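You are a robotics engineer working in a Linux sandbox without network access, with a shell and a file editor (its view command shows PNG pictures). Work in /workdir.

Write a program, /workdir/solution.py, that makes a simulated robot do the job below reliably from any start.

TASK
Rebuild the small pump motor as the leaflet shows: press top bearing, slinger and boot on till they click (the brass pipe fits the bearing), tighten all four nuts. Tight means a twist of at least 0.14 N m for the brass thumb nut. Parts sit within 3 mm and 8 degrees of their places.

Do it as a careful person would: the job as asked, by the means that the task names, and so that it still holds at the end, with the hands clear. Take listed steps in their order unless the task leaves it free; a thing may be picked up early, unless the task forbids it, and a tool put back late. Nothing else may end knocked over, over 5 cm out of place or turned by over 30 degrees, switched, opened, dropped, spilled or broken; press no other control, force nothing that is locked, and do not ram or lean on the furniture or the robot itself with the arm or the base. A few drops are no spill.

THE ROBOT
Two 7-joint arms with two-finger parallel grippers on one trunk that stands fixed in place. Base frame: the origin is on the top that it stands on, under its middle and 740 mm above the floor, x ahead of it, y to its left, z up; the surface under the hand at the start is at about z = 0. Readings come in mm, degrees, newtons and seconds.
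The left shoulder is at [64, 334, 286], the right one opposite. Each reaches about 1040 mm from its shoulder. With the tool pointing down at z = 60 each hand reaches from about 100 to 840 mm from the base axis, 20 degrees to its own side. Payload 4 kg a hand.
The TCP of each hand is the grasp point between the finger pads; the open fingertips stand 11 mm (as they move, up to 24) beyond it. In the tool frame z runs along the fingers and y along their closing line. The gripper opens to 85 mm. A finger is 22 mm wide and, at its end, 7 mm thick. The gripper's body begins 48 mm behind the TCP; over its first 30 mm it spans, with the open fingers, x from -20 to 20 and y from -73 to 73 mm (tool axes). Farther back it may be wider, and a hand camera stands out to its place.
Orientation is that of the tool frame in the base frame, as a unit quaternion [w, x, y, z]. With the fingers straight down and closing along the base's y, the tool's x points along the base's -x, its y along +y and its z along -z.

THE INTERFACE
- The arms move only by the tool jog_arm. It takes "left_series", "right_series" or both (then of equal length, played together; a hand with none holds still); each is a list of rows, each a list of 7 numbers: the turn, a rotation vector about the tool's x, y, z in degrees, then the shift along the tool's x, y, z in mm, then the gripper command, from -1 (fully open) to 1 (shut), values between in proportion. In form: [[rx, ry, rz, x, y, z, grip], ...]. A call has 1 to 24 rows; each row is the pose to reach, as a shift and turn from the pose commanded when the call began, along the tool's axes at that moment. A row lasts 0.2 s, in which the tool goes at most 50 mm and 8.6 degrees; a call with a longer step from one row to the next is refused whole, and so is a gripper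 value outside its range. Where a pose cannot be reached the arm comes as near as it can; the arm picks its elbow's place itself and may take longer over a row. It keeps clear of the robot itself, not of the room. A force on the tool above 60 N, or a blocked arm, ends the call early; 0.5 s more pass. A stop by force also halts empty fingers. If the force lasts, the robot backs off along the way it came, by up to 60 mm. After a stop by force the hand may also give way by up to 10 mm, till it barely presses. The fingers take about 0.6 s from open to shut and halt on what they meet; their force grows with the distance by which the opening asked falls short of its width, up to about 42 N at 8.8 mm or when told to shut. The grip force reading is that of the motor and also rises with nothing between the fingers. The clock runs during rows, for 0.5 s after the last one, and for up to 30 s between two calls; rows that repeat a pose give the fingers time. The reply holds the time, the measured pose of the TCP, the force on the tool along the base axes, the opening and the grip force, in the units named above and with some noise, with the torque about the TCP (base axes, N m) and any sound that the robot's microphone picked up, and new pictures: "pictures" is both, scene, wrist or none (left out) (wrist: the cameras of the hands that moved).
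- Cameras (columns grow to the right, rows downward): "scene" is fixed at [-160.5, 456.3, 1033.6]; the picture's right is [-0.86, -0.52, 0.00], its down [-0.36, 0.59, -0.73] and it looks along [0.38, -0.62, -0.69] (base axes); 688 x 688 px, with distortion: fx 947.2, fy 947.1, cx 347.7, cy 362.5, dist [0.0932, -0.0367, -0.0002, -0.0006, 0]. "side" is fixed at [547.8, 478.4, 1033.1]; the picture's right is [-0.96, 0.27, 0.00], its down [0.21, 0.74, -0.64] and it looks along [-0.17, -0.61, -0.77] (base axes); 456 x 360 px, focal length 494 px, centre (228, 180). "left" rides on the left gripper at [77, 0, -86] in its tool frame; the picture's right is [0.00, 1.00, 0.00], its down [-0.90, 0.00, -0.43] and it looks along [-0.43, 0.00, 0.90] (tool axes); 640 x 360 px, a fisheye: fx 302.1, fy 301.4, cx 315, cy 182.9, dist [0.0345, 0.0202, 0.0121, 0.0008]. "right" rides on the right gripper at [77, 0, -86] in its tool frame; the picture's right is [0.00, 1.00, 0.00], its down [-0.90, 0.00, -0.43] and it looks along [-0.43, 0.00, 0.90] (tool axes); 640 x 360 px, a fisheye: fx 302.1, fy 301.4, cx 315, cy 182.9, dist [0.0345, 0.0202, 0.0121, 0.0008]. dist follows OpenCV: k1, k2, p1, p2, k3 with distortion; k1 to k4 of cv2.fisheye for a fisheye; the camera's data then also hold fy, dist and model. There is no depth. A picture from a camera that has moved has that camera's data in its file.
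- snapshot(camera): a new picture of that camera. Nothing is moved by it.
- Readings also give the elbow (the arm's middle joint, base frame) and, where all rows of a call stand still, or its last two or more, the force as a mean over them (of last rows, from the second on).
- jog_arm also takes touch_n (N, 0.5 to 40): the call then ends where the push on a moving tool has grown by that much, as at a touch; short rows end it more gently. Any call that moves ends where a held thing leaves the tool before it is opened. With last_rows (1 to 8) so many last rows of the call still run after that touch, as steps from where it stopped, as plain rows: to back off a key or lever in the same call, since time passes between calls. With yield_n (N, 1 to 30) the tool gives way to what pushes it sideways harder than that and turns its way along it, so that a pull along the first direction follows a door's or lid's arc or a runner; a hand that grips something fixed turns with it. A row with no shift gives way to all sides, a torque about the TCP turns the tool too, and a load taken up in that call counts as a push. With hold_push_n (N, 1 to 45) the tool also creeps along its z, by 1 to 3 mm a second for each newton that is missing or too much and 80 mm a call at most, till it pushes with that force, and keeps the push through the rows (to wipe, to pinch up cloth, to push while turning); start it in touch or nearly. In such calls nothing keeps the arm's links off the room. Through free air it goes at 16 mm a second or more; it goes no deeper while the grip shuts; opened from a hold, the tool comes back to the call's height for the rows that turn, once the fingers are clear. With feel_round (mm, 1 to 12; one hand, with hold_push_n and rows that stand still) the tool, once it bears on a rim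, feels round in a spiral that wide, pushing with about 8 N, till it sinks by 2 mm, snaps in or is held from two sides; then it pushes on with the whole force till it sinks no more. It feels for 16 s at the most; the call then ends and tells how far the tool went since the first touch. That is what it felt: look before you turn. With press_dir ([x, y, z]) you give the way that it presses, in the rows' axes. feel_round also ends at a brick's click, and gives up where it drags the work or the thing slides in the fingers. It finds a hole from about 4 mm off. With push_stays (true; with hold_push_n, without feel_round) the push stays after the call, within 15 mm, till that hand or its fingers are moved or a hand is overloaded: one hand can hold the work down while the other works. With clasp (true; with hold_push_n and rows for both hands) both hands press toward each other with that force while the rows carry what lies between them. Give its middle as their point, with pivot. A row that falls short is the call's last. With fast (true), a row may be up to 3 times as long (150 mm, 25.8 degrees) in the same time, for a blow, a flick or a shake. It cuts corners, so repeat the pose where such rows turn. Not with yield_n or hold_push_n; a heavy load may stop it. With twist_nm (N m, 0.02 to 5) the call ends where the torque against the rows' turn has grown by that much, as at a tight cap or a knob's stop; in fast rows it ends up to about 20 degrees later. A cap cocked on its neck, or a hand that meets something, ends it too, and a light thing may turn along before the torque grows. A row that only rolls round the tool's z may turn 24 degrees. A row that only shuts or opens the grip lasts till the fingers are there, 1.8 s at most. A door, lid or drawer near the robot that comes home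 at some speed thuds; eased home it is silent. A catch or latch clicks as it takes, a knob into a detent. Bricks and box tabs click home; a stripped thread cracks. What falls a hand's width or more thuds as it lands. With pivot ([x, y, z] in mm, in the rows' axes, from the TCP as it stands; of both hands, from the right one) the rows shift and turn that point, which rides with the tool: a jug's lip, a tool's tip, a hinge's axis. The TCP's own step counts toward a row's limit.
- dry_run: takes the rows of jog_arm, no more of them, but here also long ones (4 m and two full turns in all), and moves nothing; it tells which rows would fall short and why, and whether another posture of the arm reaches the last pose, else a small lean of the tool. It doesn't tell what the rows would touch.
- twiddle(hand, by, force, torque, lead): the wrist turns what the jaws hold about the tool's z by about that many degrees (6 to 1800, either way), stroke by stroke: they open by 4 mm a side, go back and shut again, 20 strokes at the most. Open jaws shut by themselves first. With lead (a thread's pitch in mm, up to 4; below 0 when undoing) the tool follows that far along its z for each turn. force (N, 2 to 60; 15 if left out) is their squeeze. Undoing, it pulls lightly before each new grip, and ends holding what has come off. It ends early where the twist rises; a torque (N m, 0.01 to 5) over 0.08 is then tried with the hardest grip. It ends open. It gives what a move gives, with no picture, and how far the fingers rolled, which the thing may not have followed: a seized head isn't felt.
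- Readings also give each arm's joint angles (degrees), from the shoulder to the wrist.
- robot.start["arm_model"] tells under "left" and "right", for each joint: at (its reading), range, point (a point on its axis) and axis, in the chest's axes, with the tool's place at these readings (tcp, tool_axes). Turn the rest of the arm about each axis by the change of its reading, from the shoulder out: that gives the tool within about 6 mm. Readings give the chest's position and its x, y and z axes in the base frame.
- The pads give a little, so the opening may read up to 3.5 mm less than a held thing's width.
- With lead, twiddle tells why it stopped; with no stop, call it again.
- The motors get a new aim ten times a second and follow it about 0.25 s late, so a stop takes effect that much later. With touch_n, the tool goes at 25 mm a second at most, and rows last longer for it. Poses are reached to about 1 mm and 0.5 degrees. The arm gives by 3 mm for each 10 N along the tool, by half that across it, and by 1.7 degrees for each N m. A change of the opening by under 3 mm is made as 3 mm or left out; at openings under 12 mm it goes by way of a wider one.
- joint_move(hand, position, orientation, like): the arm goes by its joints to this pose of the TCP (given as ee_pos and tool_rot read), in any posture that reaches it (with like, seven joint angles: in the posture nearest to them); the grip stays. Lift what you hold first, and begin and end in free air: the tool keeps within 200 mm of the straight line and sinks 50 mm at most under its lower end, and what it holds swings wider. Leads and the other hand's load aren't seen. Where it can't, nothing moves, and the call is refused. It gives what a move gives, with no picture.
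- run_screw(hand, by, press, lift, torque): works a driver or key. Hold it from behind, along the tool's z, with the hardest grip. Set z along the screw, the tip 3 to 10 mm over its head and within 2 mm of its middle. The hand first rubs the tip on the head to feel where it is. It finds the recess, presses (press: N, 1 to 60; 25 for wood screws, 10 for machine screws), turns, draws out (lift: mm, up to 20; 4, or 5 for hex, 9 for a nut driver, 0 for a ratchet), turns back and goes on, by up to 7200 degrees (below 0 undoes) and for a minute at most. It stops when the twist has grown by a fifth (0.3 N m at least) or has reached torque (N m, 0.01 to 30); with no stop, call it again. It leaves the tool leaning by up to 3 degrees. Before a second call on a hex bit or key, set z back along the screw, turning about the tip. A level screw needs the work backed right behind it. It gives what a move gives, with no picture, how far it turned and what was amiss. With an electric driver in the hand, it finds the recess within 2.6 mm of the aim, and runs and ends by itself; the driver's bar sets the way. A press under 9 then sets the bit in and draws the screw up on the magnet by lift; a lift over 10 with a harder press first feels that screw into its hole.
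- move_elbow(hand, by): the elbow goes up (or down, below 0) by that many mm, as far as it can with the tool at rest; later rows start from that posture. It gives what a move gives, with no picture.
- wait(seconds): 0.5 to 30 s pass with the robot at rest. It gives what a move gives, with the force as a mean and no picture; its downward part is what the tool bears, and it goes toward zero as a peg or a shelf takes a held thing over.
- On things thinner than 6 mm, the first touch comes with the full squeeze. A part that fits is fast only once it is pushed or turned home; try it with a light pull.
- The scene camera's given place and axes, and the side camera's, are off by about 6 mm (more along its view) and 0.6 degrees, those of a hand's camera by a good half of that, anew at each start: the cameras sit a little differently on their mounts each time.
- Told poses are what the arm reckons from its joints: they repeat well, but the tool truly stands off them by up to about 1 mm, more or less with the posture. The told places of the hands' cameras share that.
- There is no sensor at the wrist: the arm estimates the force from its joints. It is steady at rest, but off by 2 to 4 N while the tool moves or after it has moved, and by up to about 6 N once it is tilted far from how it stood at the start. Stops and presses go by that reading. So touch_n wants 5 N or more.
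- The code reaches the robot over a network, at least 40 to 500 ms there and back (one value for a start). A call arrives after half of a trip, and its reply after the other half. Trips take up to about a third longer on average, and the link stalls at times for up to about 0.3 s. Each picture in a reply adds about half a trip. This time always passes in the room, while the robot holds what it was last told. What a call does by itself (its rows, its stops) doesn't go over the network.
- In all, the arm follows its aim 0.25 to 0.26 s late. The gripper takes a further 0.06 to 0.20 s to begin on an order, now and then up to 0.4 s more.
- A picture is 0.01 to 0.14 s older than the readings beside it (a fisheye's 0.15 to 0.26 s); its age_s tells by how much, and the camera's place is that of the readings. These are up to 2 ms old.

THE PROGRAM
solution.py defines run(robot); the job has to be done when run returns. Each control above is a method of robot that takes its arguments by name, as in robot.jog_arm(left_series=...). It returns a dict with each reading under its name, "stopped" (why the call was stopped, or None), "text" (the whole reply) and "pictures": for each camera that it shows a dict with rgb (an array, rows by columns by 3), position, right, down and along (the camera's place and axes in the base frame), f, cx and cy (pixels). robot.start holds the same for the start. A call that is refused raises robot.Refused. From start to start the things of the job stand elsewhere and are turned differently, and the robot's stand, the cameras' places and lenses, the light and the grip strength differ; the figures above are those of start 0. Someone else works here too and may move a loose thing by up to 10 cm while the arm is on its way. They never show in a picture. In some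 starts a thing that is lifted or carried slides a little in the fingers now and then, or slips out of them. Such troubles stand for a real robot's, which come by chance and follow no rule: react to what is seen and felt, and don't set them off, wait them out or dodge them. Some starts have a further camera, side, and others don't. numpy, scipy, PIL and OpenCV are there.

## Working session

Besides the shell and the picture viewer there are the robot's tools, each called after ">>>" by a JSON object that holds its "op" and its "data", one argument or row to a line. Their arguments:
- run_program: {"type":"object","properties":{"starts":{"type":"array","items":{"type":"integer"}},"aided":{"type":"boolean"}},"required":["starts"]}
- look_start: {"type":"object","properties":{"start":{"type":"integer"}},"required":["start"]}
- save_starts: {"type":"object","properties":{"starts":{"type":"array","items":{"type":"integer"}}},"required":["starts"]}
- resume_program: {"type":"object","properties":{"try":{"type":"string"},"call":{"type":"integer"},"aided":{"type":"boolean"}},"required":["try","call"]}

Start 0 reads:
time_s: 0.0
left_ee_pos: [456.0, -57.8, 392.2]
left_tool_rot: [0.0, 0.0, 1.0, 0.0]
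left_ft_force: [0.0, 0.0, 0.0]
left_ft_torque: [0.0, 0.0, 0.0]
left_width: 85.2
left_grip_force: 0.0
left_joint angles: [47.2, 36.3, 8.1, 39.6, -4.9, 104.3, 138.1]
left_elbow: [234.1, 151.1, 624.2]
right_ee_pos: [357.7, -515.2, 362.0]
right_tool_rot: [0.0, 0.0, 1.0, 0.0]
right_ft_force: [0.0, 0.0, 0.0]
right_ft_torque: [0.0, 0.0, 0.0]
right_width: 85.2
right_grip_force: 0.0
right_joint angles: [-5.3, 4.9, 29.9, 91.7, -2.5, 84.0, -144.7]
right_elbow: [98.9, -340.1, 705.1]
chest position: [-0.1, -0.1, 285.6]
chest axes: [[1.0, 0.0, 0.0], [0.0, 1.0, 0.0], [0.0, 0.0, 1.0]]
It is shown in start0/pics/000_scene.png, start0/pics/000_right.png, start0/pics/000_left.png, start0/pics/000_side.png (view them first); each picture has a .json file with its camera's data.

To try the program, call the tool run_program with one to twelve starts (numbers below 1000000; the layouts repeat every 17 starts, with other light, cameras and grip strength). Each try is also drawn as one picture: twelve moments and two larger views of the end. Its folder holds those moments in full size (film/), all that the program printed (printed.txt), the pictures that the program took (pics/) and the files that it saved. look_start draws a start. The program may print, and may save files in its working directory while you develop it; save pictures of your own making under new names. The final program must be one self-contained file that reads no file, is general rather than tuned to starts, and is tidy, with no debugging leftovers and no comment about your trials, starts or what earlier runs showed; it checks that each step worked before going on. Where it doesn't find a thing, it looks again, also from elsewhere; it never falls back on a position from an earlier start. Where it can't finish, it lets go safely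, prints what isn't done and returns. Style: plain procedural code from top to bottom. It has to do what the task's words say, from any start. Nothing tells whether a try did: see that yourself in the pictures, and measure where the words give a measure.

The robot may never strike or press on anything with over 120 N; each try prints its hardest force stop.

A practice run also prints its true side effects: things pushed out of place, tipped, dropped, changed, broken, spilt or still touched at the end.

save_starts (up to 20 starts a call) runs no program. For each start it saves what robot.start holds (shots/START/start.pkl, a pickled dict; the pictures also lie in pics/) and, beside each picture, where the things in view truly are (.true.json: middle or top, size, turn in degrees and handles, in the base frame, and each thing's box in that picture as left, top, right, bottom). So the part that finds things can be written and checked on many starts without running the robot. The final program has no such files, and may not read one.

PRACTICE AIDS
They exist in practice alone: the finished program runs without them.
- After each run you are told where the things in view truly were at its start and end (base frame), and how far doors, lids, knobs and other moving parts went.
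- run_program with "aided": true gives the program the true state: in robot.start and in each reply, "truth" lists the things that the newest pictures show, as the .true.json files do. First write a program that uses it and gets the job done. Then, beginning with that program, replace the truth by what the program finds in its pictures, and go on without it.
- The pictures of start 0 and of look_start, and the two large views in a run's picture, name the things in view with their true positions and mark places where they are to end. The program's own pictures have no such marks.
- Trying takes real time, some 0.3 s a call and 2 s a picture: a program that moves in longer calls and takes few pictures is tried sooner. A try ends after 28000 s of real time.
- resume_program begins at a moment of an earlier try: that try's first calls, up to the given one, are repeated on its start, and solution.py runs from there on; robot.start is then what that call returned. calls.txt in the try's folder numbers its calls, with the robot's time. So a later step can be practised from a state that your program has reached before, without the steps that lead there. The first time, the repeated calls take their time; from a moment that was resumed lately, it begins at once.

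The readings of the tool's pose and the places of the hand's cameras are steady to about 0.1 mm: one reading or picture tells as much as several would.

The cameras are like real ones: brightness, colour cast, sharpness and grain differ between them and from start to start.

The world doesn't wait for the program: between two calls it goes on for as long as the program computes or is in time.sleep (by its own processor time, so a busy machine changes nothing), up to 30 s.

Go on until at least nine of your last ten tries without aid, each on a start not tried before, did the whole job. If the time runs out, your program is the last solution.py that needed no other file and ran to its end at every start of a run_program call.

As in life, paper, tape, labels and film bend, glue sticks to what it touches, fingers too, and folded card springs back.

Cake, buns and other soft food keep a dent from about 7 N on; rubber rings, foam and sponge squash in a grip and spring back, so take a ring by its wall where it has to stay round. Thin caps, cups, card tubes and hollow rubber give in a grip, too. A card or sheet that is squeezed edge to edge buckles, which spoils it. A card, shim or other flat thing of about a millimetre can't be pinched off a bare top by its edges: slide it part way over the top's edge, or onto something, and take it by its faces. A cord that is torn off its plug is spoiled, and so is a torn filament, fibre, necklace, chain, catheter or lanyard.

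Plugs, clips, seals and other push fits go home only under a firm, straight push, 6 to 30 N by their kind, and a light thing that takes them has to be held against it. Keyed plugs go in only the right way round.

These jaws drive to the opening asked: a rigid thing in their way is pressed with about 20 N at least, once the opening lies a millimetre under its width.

```bash
cd /workdir; ls -laR . | head -50; for f in start0/pics/*.json; do echo $f; cat $f; echo; done; nproc; free -g; python3 -V; pip list 2>/dev/null
```

```text
.:
total 16
drwxr-xr-x  4 agent agent 4096 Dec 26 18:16 .
drwxr-xr-x 22 root  root  4096 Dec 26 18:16 ..
drwxr-xr-x  2 agent agent 4096 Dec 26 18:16 pics
drwxr-xr-x  3 agent agent 4096 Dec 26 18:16 start0

./pics:
total 8
drwxr-xr-x 2 agent agent 4096 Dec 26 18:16 .
drwxr-xr-x 4 agent agent 4096 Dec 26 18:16 ..

./start0:
total 12
drwxr-xr-x 3 agent agent 4096 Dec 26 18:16 .
drwxr-xr-x 4 agent agent 4096 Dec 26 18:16 ..
drwxr-xr-x 2 agent agent 4096 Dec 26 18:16 pics

./start0/pics:
total 1744
drwxr-xr-x 2 agent agent   4096 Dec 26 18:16 .
drwxr-xr-x 3 agent agent   4096 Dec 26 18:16 ..
-rw-r--r-- 1 agent agent    264 Jan  1  1970 000_left.json
-rw-r--r-- 1 agent agent 359348 Jan  1  1970 000_left.png
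-rw-r--r-- 1 agent agent    269 Jan  1  1970 000_right.json
-rw-r--r-- 1 agent agent 377771 Jan  1  1970 000_right.png
-rw-r--r-- 1 agent agent    278 Jan  1  1970 000_scene.json
-rw-r--r-- 1 agent agent 719699 Jan  1  1970 000_scene.png
-rw-r--r-- 1 agent agent    194 Jan  1  1970 000_side.json
-rw-r--r-- 1 agent agent 298987 Jan  1  1970 000_side.png
start0/pics/000_left.json
{"position": [379.4, -58.1, 477.3], "right": [0.0008, 1.0, 0.0006], "down": [0.903, -0.001, 0.4298], "along": [0.4298, 0.0002, -0.903], "f": 302.1, "cx": 315.0, "cy": 182.9, "fy": 301.4, "dist": [0.0345, 0.0202, 0.0121, 0.0008], "model": "fisheye", "age_s": 0.179}
start0/pics/000_right.json
{"position": [280.8, -514.3, 449.0], "right": [0.0007, 1.0, 0.0001], "down": [0.9025, -0.0007, 0.4307], "along": [0.4307, -0.0002, -0.9025], "f": 302.1, "cx": 315.0, "cy": 182.9, "fy": 301.4, "dist": [0.0345, 0.0202, 0.0121, 0.0008], "model": "fisheye", "age_s": 0.239}
start0/pics/000_scene.json
{"position": [-160.5, 456.3, 1033.6], "right": [-0.8555, -0.5179, 0.0], "down": [-0.3556, 0.5875, -0.7269], "along": [0.3764, -0.6219, -0.6867], "f": 947.2, "cx": 347.7, "cy": 362.5, "fy": 947.1, "dist": [0.0932, -0.0367, -0.0002, -0.0006, 0], "model": "radial", "age_s": 0.085}
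start0/pics/000_side.json
{"position": [547.8, 478.4, 1033.1], "right": [-0.9628, 0.27, 0.0], "down": [0.2083, 0.7428, -0.6362], "along": [-0.1718, -0.6126, -0.7715], "f": 494.5, "cx": 228.0, "cy": 180.0, "age_s": 0.063}
2
               total        used        free      shared  buff/cache   available
Mem:               3           0           3           0           0           3
Swap:              0           0           0
Python 3.13.15
```

View /workdir/start0/pics/000_scene.png

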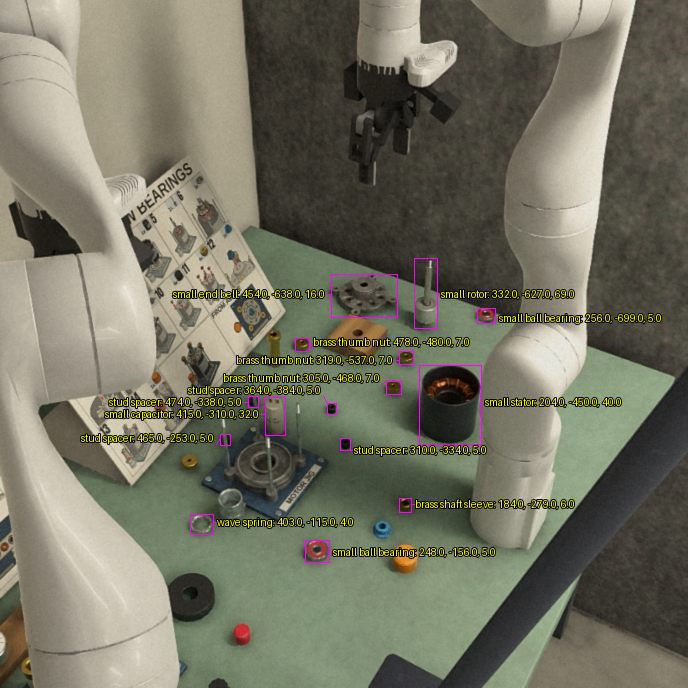

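View /workdir/start0/pics/000_right.png

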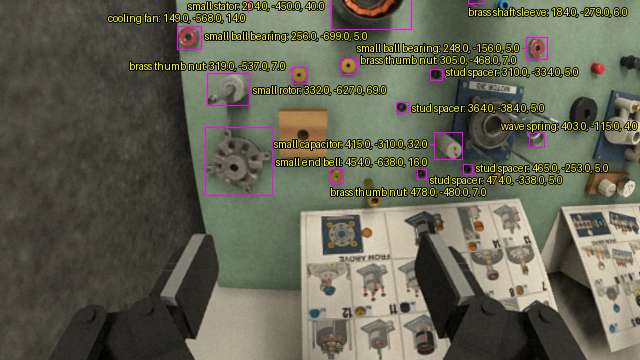

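View /workdir/start0/pics/000_left.png

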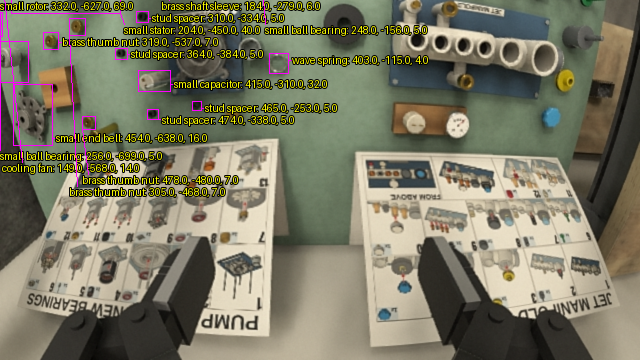

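View /workdir/start0/pics/000_side.png

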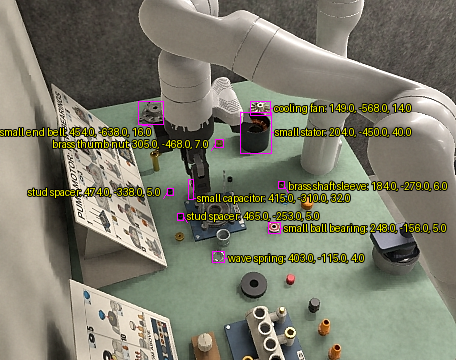

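>>> {"op": "save_starts", "data": {
  "starts": [0,1,2,3,4,5,6,7,8,9,10,11,12,13,14,15,16]
}}

```text
shots/0: start.pkl, pics/000_scene.true.json, pics/000_right.true.json, pics/000_left.true.json, pics/000_side.true.json
shots/1: start.pkl, pics/000_scene.true.json, pics/000_right.true.json, pics/000_left.true.json, pics/000_side.true.json
shots/2: start.pkl, pics/000_scene.true.json, pics/000_right.true.json, pics/000_left.true.json, pics/000_side.true.json
shots/3: start.pkl, pics/000_scene.true.json, pics/000_right.true.json, pics/000_left.true.json, pics/000_side.true.json
shots/4: start.pkl, pics/000_scene.true.json, pics/000_right.true.json, pics/000_left.true.json, pics/000_side.true.json
shots/5: start.pkl, pics/000_scene.true.json, pics/000_right.true.json, pics/000_left.true.json, pics/000_side.true.json
shots/6: start.pkl, pics/000_scene.true.json, pics/000_right.true.json, pics/000_left.true.json, pics/000_side.true.json
shots/7: start.pkl, pics/000_scene.true.json, pics/000_right.true.json, pics/000_left.true.json, pics/000_side.true.json
shots/8: start.pkl, pics/000_scene.true.json, pics/000_right.true.json, pics/000_left.true.json, pics/000_side.true.json
shots/9: start.pkl, pics/000_scene.true.json, pics/000_right.true.json, pics/000_left.true.json, pics/000_side.true.json
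shots/10: start.pkl, pics/000_scene.true.json, pics/000_right.true.json, pics/000_left.true.json, pics/000_side.true.json
shots/11: start.pkl, pics/000_scene.true.json, pics/000_right.true.json, pics/000_left.true.json, pics/000_side.true.json
shots/12: start.pkl, pics/000_scene.true.json, pics/000_right.true.json, pics/000_left.true.json, pics/000_side.true.json
shots/13: start.pkl, pics/000_scene.true.json, pics/000_right.true.json, pics/000_left.true.json, pics/000_side.true.json
shots/14: start.pkl, pics/000_scene.true.json, pics/000_right.true.json, pics/000_left.true.json, pics/000_side.true.json
shots/15: start.pkl, pics/000_scene.true.json, pics/000_right.true.json, pics/000_left.true.json, pics/000_side.true.json
shots/16: start.pkl, pics/000_scene.true.json, pics/000_right.true.json, pics/000_left.true.json, pics/000_side.true.json
```

```bash
cd /workdir; ls -R shots/0; python3 -c "
import json,pickle
d=json.load(open('shots/0/pics/000_scene.true.json'))
print(type(d))
for t in (d if isinstance(d,list) else d.items()): print(t)
s=pickle.load(open('shots/0/start.pkl','rb'))
for k,v in s.items():
    if k=='pictures': print(k,{c:list(p.keys()) for c,p in v.items()})
    else: print(k,v)
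"; python3 -c "
import numpy,scipy,cv2,PIL;print(numpy.__version__,scipy.__version__,cv2.__version__,PIL.__version__)"; which gcc g++ cc; python3 -c "import matplotlib"; python3 -c "import sklearn"; python3 -c "import torch"
```

```text
shots/0:
pics
start.pkl

shots/0/pics:
000_left.json
000_left.png
000_left.true.json
000_right.json
000_right.png
000_right.true.json
000_scene.json
000_scene.png
000_scene.true.json
000_side.json
000_side.png
000_side.true.json
<class 'dict'>
('time_s', 0.0)
('things', [{'name': 'wave spring', 'centre': [403.0, -115.0, 4.0], 'size': [29.0, 29.0, 8.0], 'yaw': -149.0, 'tilt': 0, 'foot_top_z': [0.0, 8.0], 'box': [190, 514, 213, 534]}, {'name': 'small ball bearing', 'centre': [256.0, -699.0, 5.0], 'size': [30.0, 30.0, 9.0], 'yaw': 163.0, 'tilt': 0, 'foot_top_z': [0.0, 9.0], 'box': [477, 308, 495, 323]}, {'name': 'small stator', 'centre': [204.0, -450.0, 40.0], 'size': [83.0, 83.0, 80.0], 'yaw': 2.0, 'tilt': 0, 'foot_top_z': [0.0, 80.0], 'box': [419, 365, 481, 444]}, {'name': 'small rotor', 'centre': [332.0, -627.0, 69.0], 'size': [37.0, 37.0, 138.0], 'yaw': -118.0, 'tilt': 0, 'foot_top_z': [0.0, 138.0], 'box': [414, 258, 437, 328]}, {'name': 'cooling fan', 'centre': [149.0, -568.0, 14.0], 'size': [60.0, 60.0, 28.0], 'yaw': 35.0, 'tilt': 0, 'foot_top_z': [0.0, 28.0]}, {'name': 'brass shaft sleeve', 'centre': [184.0, -279.0, 6.0], 'size': [16.0, 16.0, 12.0], 'yaw': -134.0, 'tilt': 0, 'foot_top_z': [0.0, 12.0], 'box': [399, 498, 411, 512]}, {'name': 'small end bell', 'centre': [454.0, -638.0, 16.0], 'size': [86.0, 86.0, 32.0], 'yaw': 59.0, 'tilt': 0, 'foot_top_z': [0.0, 32.0], 'box': [331, 274, 397, 317]}, {'name': 'stud spacer', 'centre': [364.0, -384.0, 5.0], 'size': [14.0, 14.0, 10.0], 'yaw': -82.0, 'tilt': 0, 'foot_top_z': [0.0, 10.0], 'box':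 [327, 403, 336, 414]}, {'name': 'stud spacer', 'centre': [474.0, -338.0, 5.0], 'size': [14.0, 14.0, 10.0], 'yaw': -144.0, 'tilt': 0, 'foot_top_z': [0.0, 10.0], 'box': [248, 396, 258, 407]}, {'name': 'stud spacer', 'centre': [465.0, -253.0, 5.0], 'size': [14.0, 14.0, 10.0], 'yaw': -115.0, 'tilt': 0, 'foot_top_z': [0.0, 10.0], 'box': [220, 434, 230, 445]}, {'name': 'stud spacer', 'centre': [310.0, -334.0, 5.0], 'size': [14.0, 14.0, 10.0], 'yaw': 170.0, 'tilt': 0, 'foot_top_z': [0.0, 10.0], 'box': [340, 438, 350, 450]}, {'name': 'small capacitor', 'centre': [415.0, -310.0, 32.0], 'size': [25.0, 25.0, 63.0], 'yaw': -160.0, 'tilt': 0, 'foot_top_z': [0.0, 63.0], 'box': [265, 397, 285, 435]}, {'name': 'small ball bearing', 'centre': [248.0, -156.0, 5.0], 'size': [30.0, 30.0, 9.0], 'yaw': 79.0, 'tilt': 0, 'foot_top_z': [0.0, 9.0], 'box': [305, 540, 329, 562]}, {'name': 'brass thumb nut', 'centre': [478.0, -480.0, 7.0], 'size': [22.0, 22.0, 13.0], 'yaw': 112.0, 'tilt': 0, 'foot_top_z': [0.0, 13.0], 'box': [295, 338, 309, 351]}, {'name': 'brass thumb nut', 'centre': [319.0, -537.0, 7.0], 'size': [22.0, 22.0, 13.0], 'yaw': 94.0, 'tilt': 0, 'foot_top_z': [0.0, 13.0], 'box': [399, 351, 413, 364]}, {'name': 'brass thumb nut', 'centre': [305.0, -468.0, 7.0], 'size': [22.0, 22.0, 13.0], 'yaw': 31.0, 'tilt': 0, 'foot_top_z': [0.0, 13.0], 'box': [386, 381, 401, 394]}])
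stopped None
text time_s: 0.0
left_ee_pos: [456.0, -57.8, 392.2]
left_tool_rot: [0.0, 0.0, 1.0, 0.0]
left_ft_force: [0.0, 0.0, 0.0]
left_ft_torque: [0.0, 0.0, 0.0]
left_width: 85.2
left_grip_force: 0.0
left_joint angles: [47.2, 36.3, 8.1, 39.6, -4.9, 104.3, 138.1]
left_elbow: [234.1, 151.1, 624.2]
right_ee_pos: [357.7, -515.2, 362.0]
right_tool_rot: [0.0, 0.0, 1.0, 0.0]
right_ft_force: [0.0, 0.0, 0.0]
right_ft_torque: [0.0, 0.0, 0.0]
right_width: 85.2
right_grip_force: 0.0
right_joint angles: [-5.3, 4.9, 29.9, 91.7, -2.5, 84.0, -144.7]
right_elbow: [98.9, -340.1, 705.1]
chest position: [-0.1, -0.1, 285.6]
chest axes: [[1.0, 0.0, 0.0], [0.0, 1.0, 0.0], [0.0, 0.0, 1.0]]
time_s 0.0
left_ee_pos [456.0, -57.8, 392.2]
left_tool_rot [0.0, 0.0, 1.0, 0.0]
left_ft_force [0.0, 0.0, 0.0]
left_ft_torque [0.0, 0.0, 0.0]
left_width 85.2
left_grip_force 0.0
left_joint angles [47.2, 36.3, 8.1, 39.6, -4.9, 104.3, 138.1]
left_elbow [234.1, 151.1, 624.2]
right_ee_pos [357.7, -515.2, 362.0]
right_tool_rot [0.0, 0.0, 1.0, 0.0]
right_ft_force [0.0, 0.0, 0.0]
right_ft_torque [0.0, 0.0, 0.0]
right_width 85.2
right_grip_force 0.0
right_joint angles [-5.3, 4.9, 29.9, 91.7, -2.5, 84.0, -144.7]
right_elbow [98.9, -340.1, 705.1]
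chest position [-0.1, -0.1, 285.6]
chest axes [[1.0, 0.0, 0.0], [0.0, 1.0, 0.0], [0.0, 0.0, 1.0]]
pictures {'scene': ['position', 'right', 'down', 'along', 'f', 'cx', 'cy', 'fy', 'dist', 'model', 'age_s', 'rgb'], 'right': ['position', 'right', 'down', 'along', 'f', 'cx', 'cy', 'fy', 'dist', 'model', 'age_s', 'rgb'], 'left': ['position', 'right', 'down', 'along', 'f', 'cx', 'cy', 'fy', 'dist', 'model', 'age_s', 'rgb'], 'side': ['position', 'right', 'down', 'along', 'f', 'cx', 'cy', 'age_s', 'rgb']}
arm_model {'left': {'at': [47.18, 36.29, 8.06, 39.62, -4.93, 104.34, 138.13], 'range': [[-175.0, 175.0], [-126.0, 126.0], [-175.0, 175.0], [2.0, 145.0], [-175.0, 175.0], [-117.0, 117.0], [-175.0, 175.0]], 'point': [[60.0, 330.0, -128.3], [63.9, 333.7, 0.0], [153.3, 246.7, 169.6], [233.8, 150.5, 338.6], [380.0, 10.9, 389.6], [456.3, -57.8, 415.8], [456.1, -57.9, 248.3]], 'axis': [[0.0, 0.0, -1.0], [0.7335, 0.6797, 0.0], [0.4023, -0.4341, 0.806], [0.6494, 0.7559, 0.083], [0.7214, -0.6469, 0.2471], [0.6676, 0.7445, -0.0003], [-0.0006, 0.0002, -1.0]], 'slides': [False, False, False, False, False, False, False], 'tcp': [456.0, -57.9, 106.3], 'tool_axes': [[-1.0, 0.0002, 0.0006], [0.0002, 1.0, 0.0002], [-0.0006, 0.0002, -1.0]]}, 'right': {'at': [-5.28, 4.93, 29.88, 91.74, -2.47, 83.97, -144.7], 'range': [[-175.0, 175.0], [-126.0, 126.0], [-175.0, 175.0], [2.0, 145.0], [-175.0, 175.0], [-117.0, 117.0], [-175.0, 175.0]], 'point': [[60.0, -330.0, -128.3], [59.5, -335.4, 0.0], [76.9, -343.4, 209.6], [98.6, -339.8, 419.0], [271.4, -454.4, 396.8], [357.4, -515.2, 385.7], [357.6, -515.1, 218.3]], 'axis': [[0.0, 0.0, 1.0], [0.092, 0.9958, 0.0], [-0.0856, 0.0079, -0.9963], [0.5739, 0.8178, -0.0428], [-0.8114, 0.575, 0.1048], [0.5782, 0.8159, 0.0001], [-0.0002, 0.0001, 1.0]], 'slides': [False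, False, False, False, False, False, False], 'tcp': [357.6, -515.1, 76.2], 'tool_axes': [[-1.0, 0.0003, -0.0002], [0.0003, 1.0, -0.0001], [0.0002, -0.0001, -1.0]]}}
2.3.5 1.16.1 4.12.0 12.3.0which: no gcc in (/usr/local/sbin:/usr/local/bin:/usr/sbin:/usr/bin:/sbin:/bin)
which: no g++ in (/usr/local/sbin:/usr/local/bin:/usr/sbin:/usr/bin:/sbin:/bin)
which: no cc in (/usr/local/sbin:/usr/local/bin:/usr/sbin:/usr/bin:/sbin:/bin)
Traceback (most recent call last):
  File "<string>", line 1, in <module>
    import matplotlib
ModuleNotFoundError: No module named 'matplotlib'
Traceback (most recent call last):
  File "<string>", line 1, in <module>
    import sklearn
ModuleNotFoundError: No module named 'sklearn'
Traceback (most recent call last):
  File "<string>", line 1, in <module>
    import torch
ModuleNotFoundError: No module named 'torch'
```

```bash
cd /workdir; mkdir -p v; python3 -c "
import json,glob,cv2,numpy as np
for s in range(17):
    T={}
    for f in glob.glob(f'shots/{s}/pics/*.true.json'):
        for t in json.load(open(f))['things']:
            T[(t['name'],tuple(t['centre']))]=t
    names={}
    for k in T: names[k[0]]=names.get(k[0],0)+1
    print(s,len(T),sorted(names.items()) if s<3 else '', [k for k in names if s>=3 and not any(w in k for w in ['wave','bearing','stator','rotor','fan','sleeve','bell','spacer','capac','nut'])])
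ims=[cv2.resize(cv2.imread(f'shots/{s}/pics/000_scene.png'),(500,500),interpolation=cv2.INTER_AREA) for s in range(1,10)]
cv2.imwrite('v/a.png',np.vstack([np.hstack(ims[i*3:i*3+3]) for i in range(3)]))
"
```

```text
0 16 [('brass shaft sleeve', 1), ('brass thumb nut', 3), ('cooling fan', 1), ('small ball bearing', 2), ('small capacitor', 1), ('small end bell', 1), ('small rotor', 1), ('small stator', 1), ('stud spacer', 4), ('wave spring', 1)] []
1 16 [('brass shaft sleeve', 1), ('brass thumb nut', 3), ('cooling fan', 1), ('small ball bearing', 2), ('small capacitor', 1), ('small end bell', 1), ('small rotor', 1), ('small stator', 1), ('stud spacer', 4), ('wave spring', 1)] []
2 16 [('brass shaft sleeve', 1), ('brass thumb nut', 3), ('cooling fan', 1), ('small ball bearing', 2), ('small capacitor', 1), ('small end bell', 1), ('small rotor', 1), ('small stator', 1), ('stud spacer', 4), ('wave spring', 1)] []
3 16  []
4 16  []
5 16  []
6 16  []
7 16  []
8 16  []
9 16  []
10 16  []
11 16  []
12 16  []
13 16  []
14 16  []
15 16  []
16 16  []
```

View /workdir/v/a.png

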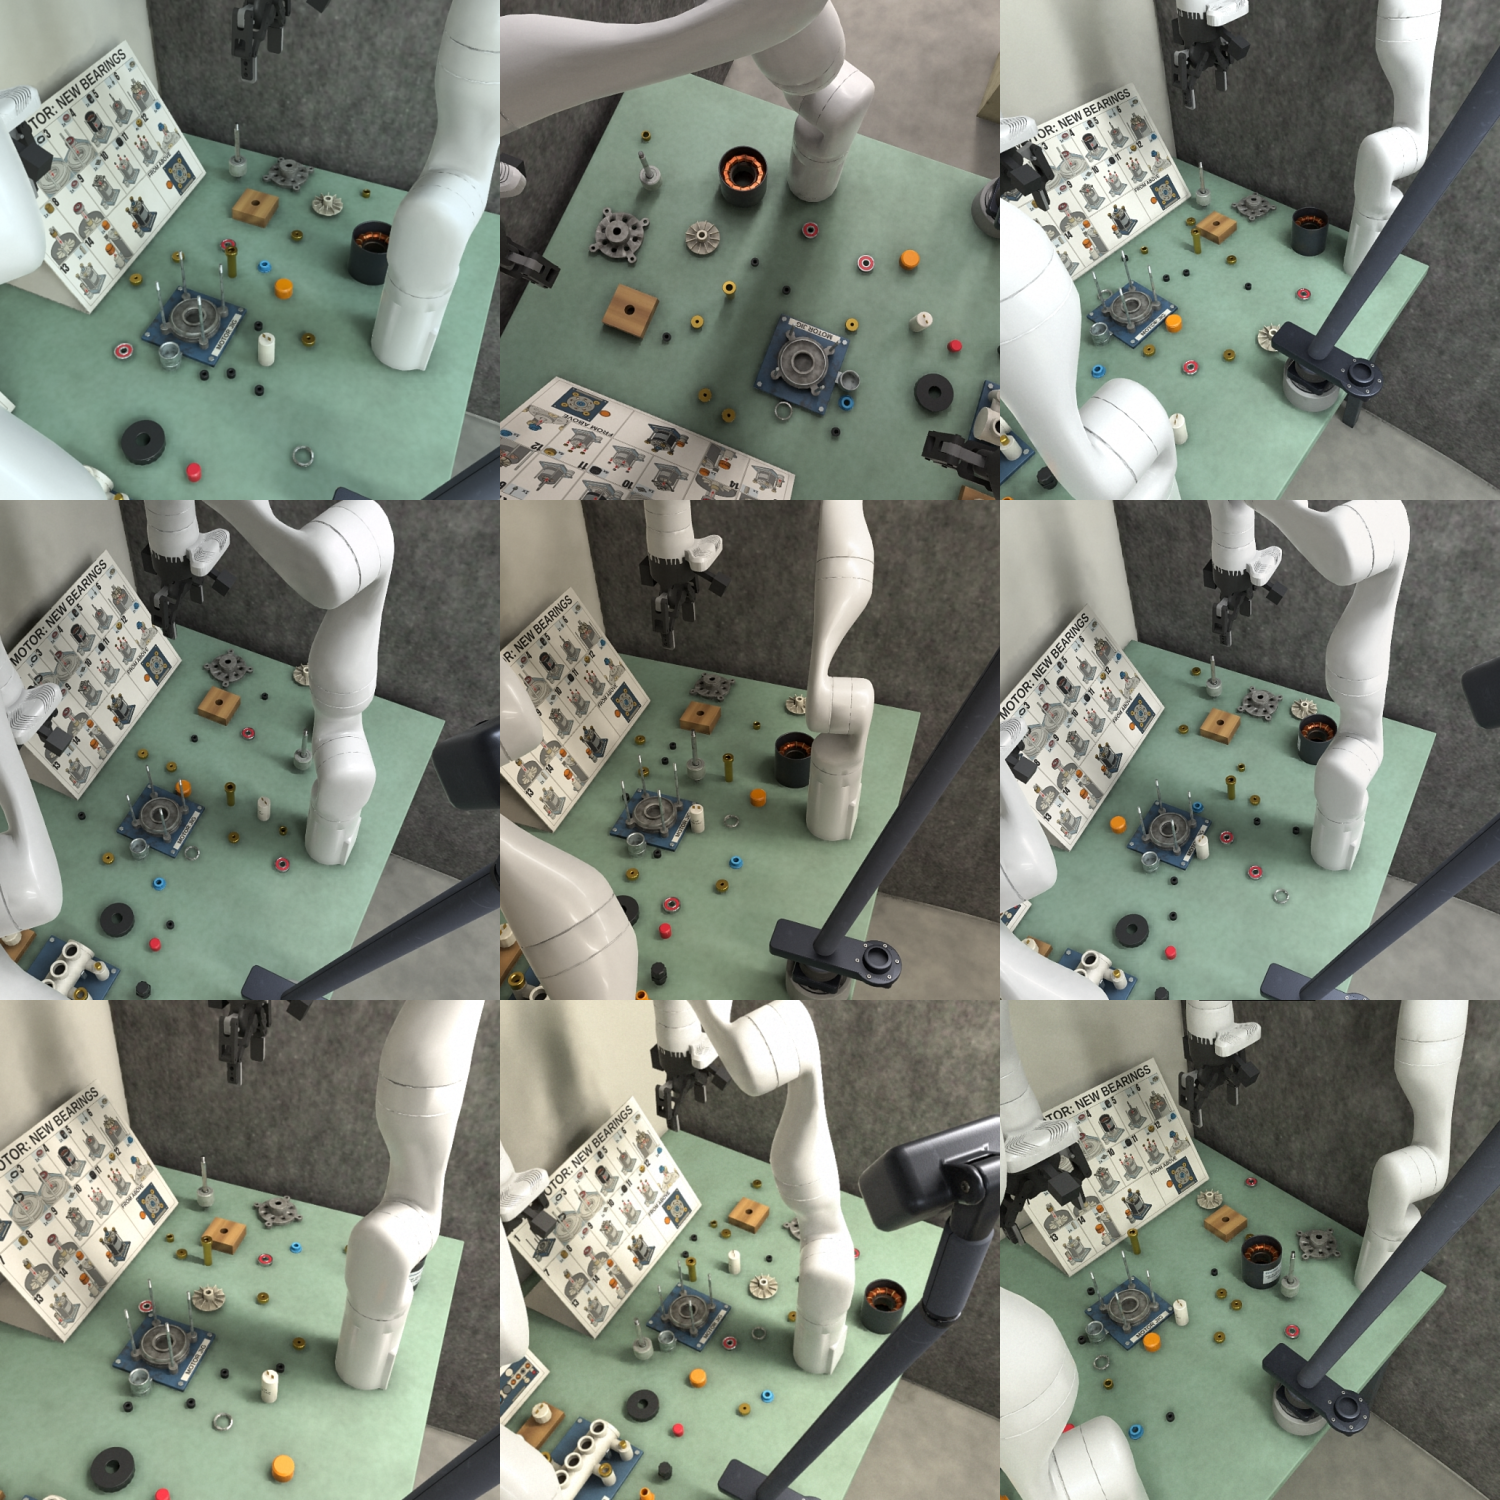

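```bash
cd /workdir; mkdir -p dev; cat > dev/base.py <<'EOF'
import math
import numpy as np
import cv2
from scipy.spatial.transform import Rotation as Rot

DOWN = np.array([[-1., 0, 0], [0, 1, 0], [0, 0, -1]])
class S: pass
def quat_R(q): return Rot.from_quat([q[1], q[2], q[3], q[0]]).as_matrix()
def R_quat(R):
    q = Rot.from_matrix(R).as_quat(); return [float(q[3]), float(q[0]), float(q[1]), float(q[2])]
def rz(d): return Rot.from_euler('z', d, degrees=True).as_matrix()
def ry(d): return Rot.from_euler('y', d, degrees=True).as_matrix()
def rx(d): return Rot.from_euler('x', d, degrees=True).as_matrix()
def down(yaw=0., pitch=0.): return rz(yaw) @ ry(pitch) @ DOWN

def project(cam, P):
    P = np.asarray(P, float); d = P - np.array(cam['position'])
    x, y, z = d @ np.array(cam['right']), d @ np.array(cam['down']), d @ np.array(cam['along'])
    k = cam.get('dist'); fy = cam.get('fy', cam['f'])
    if cam.get('model') == 'fisheye':
        r = np.hypot(x, y) + 1e-9; t = np.arctan2(r, z); t2 = t * t
        s = t * (1 + t2 * (k[0] + t2 * (k[1] + t2 * (k[2] + t2 * k[3])))) / r
        a, b = x * s, y * s
    else:
        a, b = x / z, y / z
        if k is not None:
            r2 = a * a + b * b; s = 1 + r2 * (k[0] + r2 * (k[1] + r2 * k[4]))
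            a, b = a * s + 2 * k[2] * a * b + k[3] * (r2 + 2 * a * a), b * s + k[2] * (r2 + 2 * b * b) + 2 * k[3] * a * b
    return np.stack([cam['cx'] + cam['f'] * a, cam['cy'] + fy * b], -1)

def ray(cam, uv):
    uv = np.asarray(uv, float); k = cam.get('dist')
    a = (uv[..., 0] - cam['cx']) / cam['f']; b = (uv[..., 1] - cam['cy']) / cam.get('fy', cam['f'])
    if cam.get('model') == 'fisheye':
        rd = np.hypot(a, b) + 1e-9; t = rd.copy()
        for _ in range(8):
            t2 = t * t
            t = t - (t * (1 + t2 * (k[0] + t2 * (k[1] + t2 * (k[2] + t2 * k[3])))) - rd) / (1 + t2 * (3 * k[0] + t2 * (5 * k[1] + t2 * (7 * k[2] + t2 * 9 * k[3]))))
        v = np.stack([a / rd * np.sin(t), b / rd * np.sin(t), np.cos(t)], -1)
    else:
        x, y = a.copy(), b.copy()
        if k is not None:
            for _ in range(8):
                r2 = x * x + y * y; s = 1 + r2 * (k[0] + r2 * (k[1] + r2 * k[4])); x, y = a / s, b / s
        v = np.stack([x, y, np.ones_like(x)], -1); v = v / np.linalg.norm(v, axis=-1, keepdims=True)
    return v @ np.array([cam['right'], cam['down'], cam['along']])

def on_plane(cam, uv, z):
    d = ray(cam, uv); p = np.array(cam['position'])
    return p + d * ((z - p[2]) / d[..., 2])[..., None]

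def begin(robot):
    S.robot = robot; S.last = robot.start
    S.cmd = {h: (np.array(robot.start[h + '_ee_pos'], float), quat_R(robot.start[h + '_tool_rot'])) for h in ('left', 'right')}
    S.grip = {'left': -1., 'right': -1.}

def pose(h='right'): return np.array(S.last[h + '_ee_pos'], float), quat_R(S.last[h + '_tool_rot'])
def gcmd(w): return float(np.clip(1 - 2 * w / 85., -1, 1))
def row(h, p, R, g):
    p0, R0 = S.cmd[h]
    return [float(v) for v in (*Rot.from_matrix(R0.T @ R).as_rotvec(degrees=True), *(R0.T @ (np.asarray(p) - p0)), g)]

def move(p, R=None, w=None, h='right', step=45., hold=1, **kw):
    p = np.asarray(p, float); p0, R0 = S.cmd[h]
    R = R0 if R is None else R
    if w is not None: S.grip[h] = gcmd(w)
    rv = Rot.from_matrix(R0.T @ R).as_rotvec()
    n = max(1, int(math.ceil(max(np.linalg.norm(p - p0) / step, np.degrees(np.linalg.norm(rv)) / 8.))))
    poses = [(p0 + (p - p0) * i / n, R0 @ Rot.from_rotvec(rv * i / n).as_matrix()) for i in range(1, n + 1)] + [(p, R)] * hold
    while poses:
        part, poses = poses[:24], poses[24:]
        r = S.robot.jog_arm(**{h + '_series': [row(h, a, b, S.grip[h]) for a, b in part]}, **kw)
        S.last = r; S.cmd[h] = part[-1]
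        if r['stopped']:
            S.cmd[h] = pose(h); break
    return r

def snap(c='right'): return S.robot.snapshot(camera=c)['pictures'][c]
EOF
cat > dev/t1.py <<'EOF'
import sys; sys.path.insert(0,'dev')
from base import *
import pickle
for s in range(17):
    st=pickle.load(open(f'shots/{s}/start.pkl','rb'))
    print(s, st['left_ee_pos'], st['right_ee_pos'], st['right_tool_rot'], st['right_joint angles'], st['chest position'], list(st['pictures']), st['pictures']['scene']['position'], st['pictures']['right']['f'])
st=pickle.load(open(f'shots/0/start.pkl','rb'))
c=st['pictures']['right']
print(on_plane(c,[[300,211],[528,205]],0))
c2=st['pictures']['scene']
print(on_plane(c2,[[286,316],[125,488]],0))
EOF
python3 dev/t1.py
```

```text
0 [456.0, -57.8, 392.2] [357.7, -515.2, 362.0] [0.0, 0.0, 1.0, 0.0] [-5.3, 4.9, 29.9, 91.7, -2.5, 84.0, -144.7] [-0.1, -0.1, 285.6] ['scene', 'right', 'left', 'side'] [-160.5  456.3 1033.6] 302.1
1 [536.2, -88.1, 308.3] [357.8, -454.0, 370.6] [0.001, 0.0, 1.0, 0.0] [-8.1, 0.9, 15.1, 94.0, -0.3, 85.1, -156.8] [-0.0, -0.2, 285.9] ['scene', 'right', 'left', 'side'] [ 37.3 277.4 779.2] 302.1
2 [457.8, -43.3, 397.7] [435.1, -608.3, 327.6] [-0.001, 0.001, 1.0, 0.0] [-19.8, 22.5, 26.2, 76.2, -9.7, 83.6, -134.7] [-0.2, -0.2, 285.7] ['scene', 'right', 'left', 'side'] [ 505.  -272.9 1029. ] 302.1
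3 [418.0, 190.1, 309.1] [400.7, -225.7, 349.3] [0.0, 0.0, 1.0, 0.0] [-24.5, 10.6, -49.7, 90.9, 8.2, 82.2, 154.2] [0.1, -0.1, 285.8] ['scene', 'right', 'left', 'side'] [-192.3  435.9  751.6] 302.1
4 [454.5, -69.8, 386.3] [396.5, -424.6, 388.1] [0.0, 0.0, 1.0, 0.0] [34.7, 5.8, 57.3, 87.9, -4.9, 88.9, -157.4] [0.1, 0.1, 285.8] ['scene', 'right', 'left', 'side'] [ -73.2  279.8 1213.2] 302.1
5 [543.2, -20.8, 310.6] [372.7, -395.3, 329.9] [0.001, 0.0, 1.0, -0.001] [103.4, -41.4, 66.8, 102.1, 37.8, 95.6, 141.3] [-0.1, 0.1, 285.8] ['scene', 'right', 'left', 'side'] [-75.9 560.  994. ] 302.1
6 [542.5, -29.3, 324.8] [353.2, -518.2, 342.6] [0.0, 0.0, 1.0, 0.0] [-7.8, 5.0, 27.9, 95.2, -2.4, 80.4, -144.1] [-0.1, -0.2, 285.9] ['scene', 'right', 'left', 'side'] [ -71.1  395.5 1209.6] 302.1
7 [541.8, -31.1, 325.6] [348.9, -521.3, 390.8] [0.0, 0.001, 1.0, 0.0] [-19.4, 4.1, 15.7, 87.0, -1.1, 89.1, -144.9] [-0.1, -0.0, 285.9] ['scene', 'right', 'left', 'side'] [ 21.9 273.8 789. ] 302.1
8 [456.4, -56.5, 387.1] [415.6, -468.2, 373.5] [-0.001, -0.001, 1.0, 0.001] [25.3, 13.1, 60.4, 85.3, -11.4, 88.3, -145.1] [0.0, -0.0, 285.8] ['scene', 'right', 'left', 'side'] [-182.   347.1 1191. ] 302.1
9 [336.9, 167.1, 364.8] [404.5, -219.1, 317.7] [0.001, 0.0, 1.0, 0.0] [-21.3, 12.2, -47.6, 95.1, 9.3, 76.7, 152.2] [-0.2, 0.1, 285.8] ['scene', 'right', 'left', 'side'] [-201.6  365.6  868.2] 302.1
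10 [455.9, -60.0, 389.2] [385.9, -494.0, 318.0] [0.0, 0.0, 1.0, 0.0] [1.7, 8.4, 33.6, 96.5, -4.8, 76.5, -147.2] [-0.0, 0.0, 285.8] ['scene', 'right', 'left', 'side'] [130.5 134.  918. ] 302.1
11 [457.8, -42.7, 404.5] [164.7, -661.1, 356.5] [0.0, 0.0, 1.0, 0.0] [-48.1, 4.5, 27.1, 93.1, -2.1, 82.9, -104.6] [0.0, -0.0, 285.7] ['scene', 'right', 'left', 'side'] [ 225.8 -176.4 1078.6] 302.1
12 [456.8, -45.2, 391.5] [409.3, -531.7, 332.9] [0.0, 0.0, 1.0, 0.001] [-1.7, 14.0, 37.2, 87.9, -8.6, 80.9, -140.5] [-0.0, -0.1, 285.9] ['scene', 'right', 'left', 'side'] [-188.   450.2 1071.1] 302.1
13 [487.9, 341.1, 337.7] [451.6, -84.7, 328.2] [0.0, 0.0, 1.0, 0.001] [17.1, 22.7, -22.9, 76.0, 8.6, 82.9, 140.6] [-0.0, -0.1, 285.7] ['scene', 'right', 'left', 'side'] [-361.1  539.9  688.2] 302.1
14 [539.7, -64.5, 300.3] [371.8, -395.8, 332.4] [0.001, -0.001, 1.0, -0.002] [102.8, -40.8, 66.9, 101.9, 37.3, 95.5, 142.0] [-0.0, -0.1, 285.8] ['scene', 'right', 'left', 'side'] [-25.3 359.4 766. ] 302.1
15 [369.0, -72.5, 332.0] [340.0, -527.0, 368.1] [0.001, 0.0, 1.0, 0.001] [-18.9, 3.6, 18.0, 91.6, -1.3, 84.9, -143.1] [-0.1, -0.2, 285.8] ['scene', 'right', 'left', 'side'] [-29.8 152.6 890.7] 302.1
16 [537.7, -74.9, 322.7] [386.6, -493.4, 382.6] [0.0, 0.0, 1.0, 0.0] [1.3, 7.0, 32.8, 86.0, -3.8, 88.1, -148.5] [0.1, 0.1, 285.9] ['scene', 'right', 'left', 'side'] [  4.  253.7 793.3] 302.1
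[[ 549.03275585 -540.38129378    0.        ]
 [ 544.7949351   -85.75409756    0.        ]]
[[ 553.20407545 -523.28680826    0.        ]
 [ 538.90319402 -103.27238261    0.        ]]
```

```bash
cd /workdir; cat > dev/e1.py <<'EOF'
def run(robot):
    begin(robot)
    move([456,150,392],h='left')
    CAM=np.array([77,0,-86.])
    # leaflet plane guess: bottom edge x=547, leaning back
    for i,(y,u) in enumerate([(-310,0),(-200,1),(-310,1),(-430,1),(-200,2),(-310,2),(-430,2)]):
        R=down(0,-15)
        along=R@np.array([-0.43,0,0.9])
        tgt=np.array([[630,y,100],[600,y,65],[660,y,140]][u],float)
        dist=[330,195,195][u]
        p=tgt-along*dist-R@CAM
        r=move(p,R,w=85,hold=2,pictures='wrist')
        print(i,p,r['text'])
EOF
cat dev/base.py dev/e1.py > solution.py
```

```text
(no output)
```

>>> {"op": "run_program", "data": {
  "starts": [0]
}}

```text
start 0: the program ran to its end; ended at 18 s after 8 calls; force stops 0; side effects: none; picture: runs/002_start0/film.png
truly, at the start (base frame, mm): wave spring middle [403.0, -115.0, 4.0], turned -149.0 degrees; small ball bearing middle [256.0, -699.0, 5.0], turned 163.0 degrees; small stator middle [204.0, -450.0, 40.0], turned 2.0 degrees; small rotor middle [332.0, -627.0, 69.0], turned -118.0 degrees; cooling fan middle [149.0, -568.0, 14.0], turned 35.0 degrees; brass shaft sleeve middle [184.0, -279.0, 6.0], turned -134.0 degrees; small end bell middle [454.0, -638.0, 16.0], turned 59.0 degrees; stud spacer middle [364.0, -384.0, 5.0], turned -82.0 degrees; stud spacer middle [474.0, -338.0, 5.0], turned -144.0 degrees; stud spacer middle [465.0, -253.0, 5.0], turned -115.0 degrees; stud spacer middle [310.0, -334.0, 5.0], turned 170.0 degrees; small capacitor middle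 [415.0, -310.0, 32.0], turned -160.0 degrees; small ball bearing middle [248.0, -156.0, 5.0], turned 79.0 degrees; brass thumb nut middle [478.0, -480.0, 7.0], turned 112.0 degrees; brass thumb nut middle [319.0, -537.0, 7.0], turned 94.0 degrees; brass thumb nut middle [305.0, -468.0, 7.0], turned 31.0 degrees
truly, at the end (base frame, mm): wave spring middle [403.0, -115.0, 4.0], turned -149.0 degrees; small ball bearing middle [256.0, -699.0, 5.0], turned 163.0 degrees; small stator middle [204.0, -450.0, 40.0], turned 2.0 degrees; small rotor middle [332.0, -627.0, 69.0], turned -118.0 degrees; cooling fan middle [149.0, -568.0, 14.0], turned 35.0 degrees; brass shaft sleeve middle [184.0, -279.0, 6.0], turned -134.0 degrees; small end bell middle [454.0, -638.0, 16.0], turned 59.0 degrees; stud spacer middle [364.0, -384.0, 5.0], turned -82.0 degrees; stud spacer middle [474.0, -338.0, 5.0], turned -144.0 degrees; stud spacer middle [465.0, -253.0, 5.0], turned -115.0 degrees; stud spacer middle [310.0, -334.0, 5.0], turned 170.0 degrees; small capacitor middle [415.0, -310.0, 32.0], turned -160.0 degrees; small ball bearing middle [248.0, -156.0, 5.0], turned 79.0 degrees; brass thumb nut middle [478.0, -480.0, 7.0], turned 112.0 degrees; brass thumb nut middle [319.0, -537.0, 7.0], turned 94.0 degrees; brass thumb nut middle [305.0, -468.0, 7.0], turned 31.0 degrees
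t_tool_rot: [0.0, 0.0, 1.0, 0.0]
left_ft_force: [0.6, -1.3, 0.3]
left_mean force: [0.64, -1.35, 0.31]
left_ft_torque: [0.07, -0.05, -0.14]
left_width: 85.2
left_grip_force: 0.0
left_joint angles: [31.8, 16.6, 11.0, 71.2, -3.1, 92.5, 158.6]
left_elbow: [165.9, 271.1, 688.8]
right_ee_pos: [630.3, -199.5, 224.8]
right_tool_rot: [0.13, 0.001, 0.992, -0.001]
right_ft_force: [-1.0, 0.2, 1.0]
right_mean force: [-1.32, 0.0, 1.76]
right_ft_torque: [-0.02, -0.44, -0.21]
right_width: 85.2
right_grip_force: 0.0
right_joint angles: [43.5, 37.4, 50.1, 82.8, -31.7, 58.7, -169.9]
right_elbow: [254.1, -156.8, 617.0]
right joints allow a turn about the tool's z of: [20.0, -360.0]
chest position: [-0.1, -0.1, 285.6]
chest axes: [[1.0, 0.0, 0.0], [0.0, 1.0, 0.0], [0.0, 0.0, 1.0]]
5 [ 630.21910355 -310.          224.67745099] time_s: 15.9
left_ee_pos: [456.1, 149.8, 391.9]
left_tool_rot: [0.0, 0.0, 1.0, 0.0]
left_ft_force: [0.6, -1.3, 0.3]
left_mean force: [0.62, -1.26, 0.33]
left_ft_torque: [0.08, -0.06, -0.14]
left_width: 85.2
left_grip_force: 0.1
left_joint angles: [31.8, 16.6, 10.9, 71.3, -3.1, 92.4, 158.6]
left_elbow: [165.9, 271.1, 688.8]
right_ee_pos: [630.4, -310.0, 225.1]
right_tool_rot: [0.13, 0.001, 0.992, 0.0]
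right_ft_force: [0.2, 2.3, 0.9]
right_mean force: [-0.21, 1.87, 1.0]
right_ft_torque: [-0.3, 0.01, -0.03]
right_width: 85.2
right_grip_force: 0.1
right_joint angles: [31.4, 34.7, 48.5, 86.4, -33.0, 57.2, -156.6]
right_elbow: [272.0, -210.2, 629.1]
right joints allow a turn about the tool's z of: [40.0, -360.0]
chest position: [-0.1, -0.1, 285.6]
chest axes: [[1.0, 0.0, 0.0], [0.0, 1.0, 0.0], [0.0, 0.0, 1.0]]
6 [ 630.21910355 -430.          224.67745099] time_s: 18.0
left_ee_pos: [456.2, 149.7, 391.9]
left_tool_rot: [0.0, 0.0, 1.0, 0.0]
left_ft_force: [0.7, -1.2, 0.3]
left_mean force: [0.66, -1.19, 0.3]
left_ft_torque: [0.03, -0.03, -0.14]
left_width: 85.2
left_grip_force: 0.1
left_joint angles: [31.8, 16.6, 10.9, 71.2, -3.1, 92.4, 158.6]
left_elbow: [165.9, 271.1, 688.8]
right_ee_pos: [630.0, -430.6, 224.7]
right_tool_rot: [0.13, 0.002, 0.992, 0.0]
right_ft_force: [-1.0, 1.1, -0.8]
right_mean force: [-0.88, 0.43, -0.44]
right_ft_torque: [-0.19, -0.21, -0.09]
right_width: 85.2
right_grip_force: 0.0
right_joint angles: [15.6, 35.3, 46.2, 84.4, -35.5, 59.3, -142.6]
right_elbow: [299.9, -270.0, 625.9]
right joints allow a turn about the tool's z of: [50.0, -360.0]
chest position: [-0.1, -0.1, 285.6]
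chest axes: [[1.0, 0.0, 0.0], [0.0, 1.0, 0.0], [0.0, 0.0, 1.0]]
```

```bash
cd /workdir; ls runs/002_start0 runs/002_start0/pics; cat runs/002_start0/calls.txt | cut -c1-200; python3 -c "
import cv2,glob,numpy as np
fs=sorted(glob.glob('runs/002_start0/pics/*right.png'))
print(fs)
ims=[cv2.rotate(cv2.imread(f),cv2.ROTATE_180) for f in fs]
ims=ims[-7:]
cv2.imwrite('v/a.png',cv2.resize(ims[0],None,fx=2.2,fy=2.2,interpolation=cv2.INTER_CUBIC))
cv2.imwrite('v/b.png',np.vstack([np.hstack([ims[4+i],ims[1+i]]) for i in range(3)]))
"
```

```text
runs/002_start0:
calls.txt
film
film.png
pics
printed.txt
solution.py

runs/002_start0/pics:
000_left.json
000_left.png
000_right.json
000_right.png
000_scene.json
000_scene.png
000_side.json
000_side.png
002_right.json
002_right.png
003_right.json
003_right.png
005_right.json
005_right.png
006_right.json
006_right.png
007_right.json
007_right.png
009_right.json
009_right.png
010_right.json
010_right.png
1 2.1 s jog_arm
2 4.7 s jog_arm
3 7.1 s jog_arm
4 9.2 s jog_arm
5 11.2 s jog_arm
6 13.9 s jog_arm
7 15.9 s jog_arm
8 18.0 s jog_arm
['runs/002_start0/pics/000_right.png', 'runs/002_start0/pics/002_right.png', 'runs/002_start0/pics/003_right.png', 'runs/002_start0/pics/005_right.png', 'runs/002_start0/pics/006_right.png', 'runs/002_start0/pics/007_right.png', 'runs/002_start0/pics/009_right.png', 'runs/002_start0/pics/010_right.png']
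```

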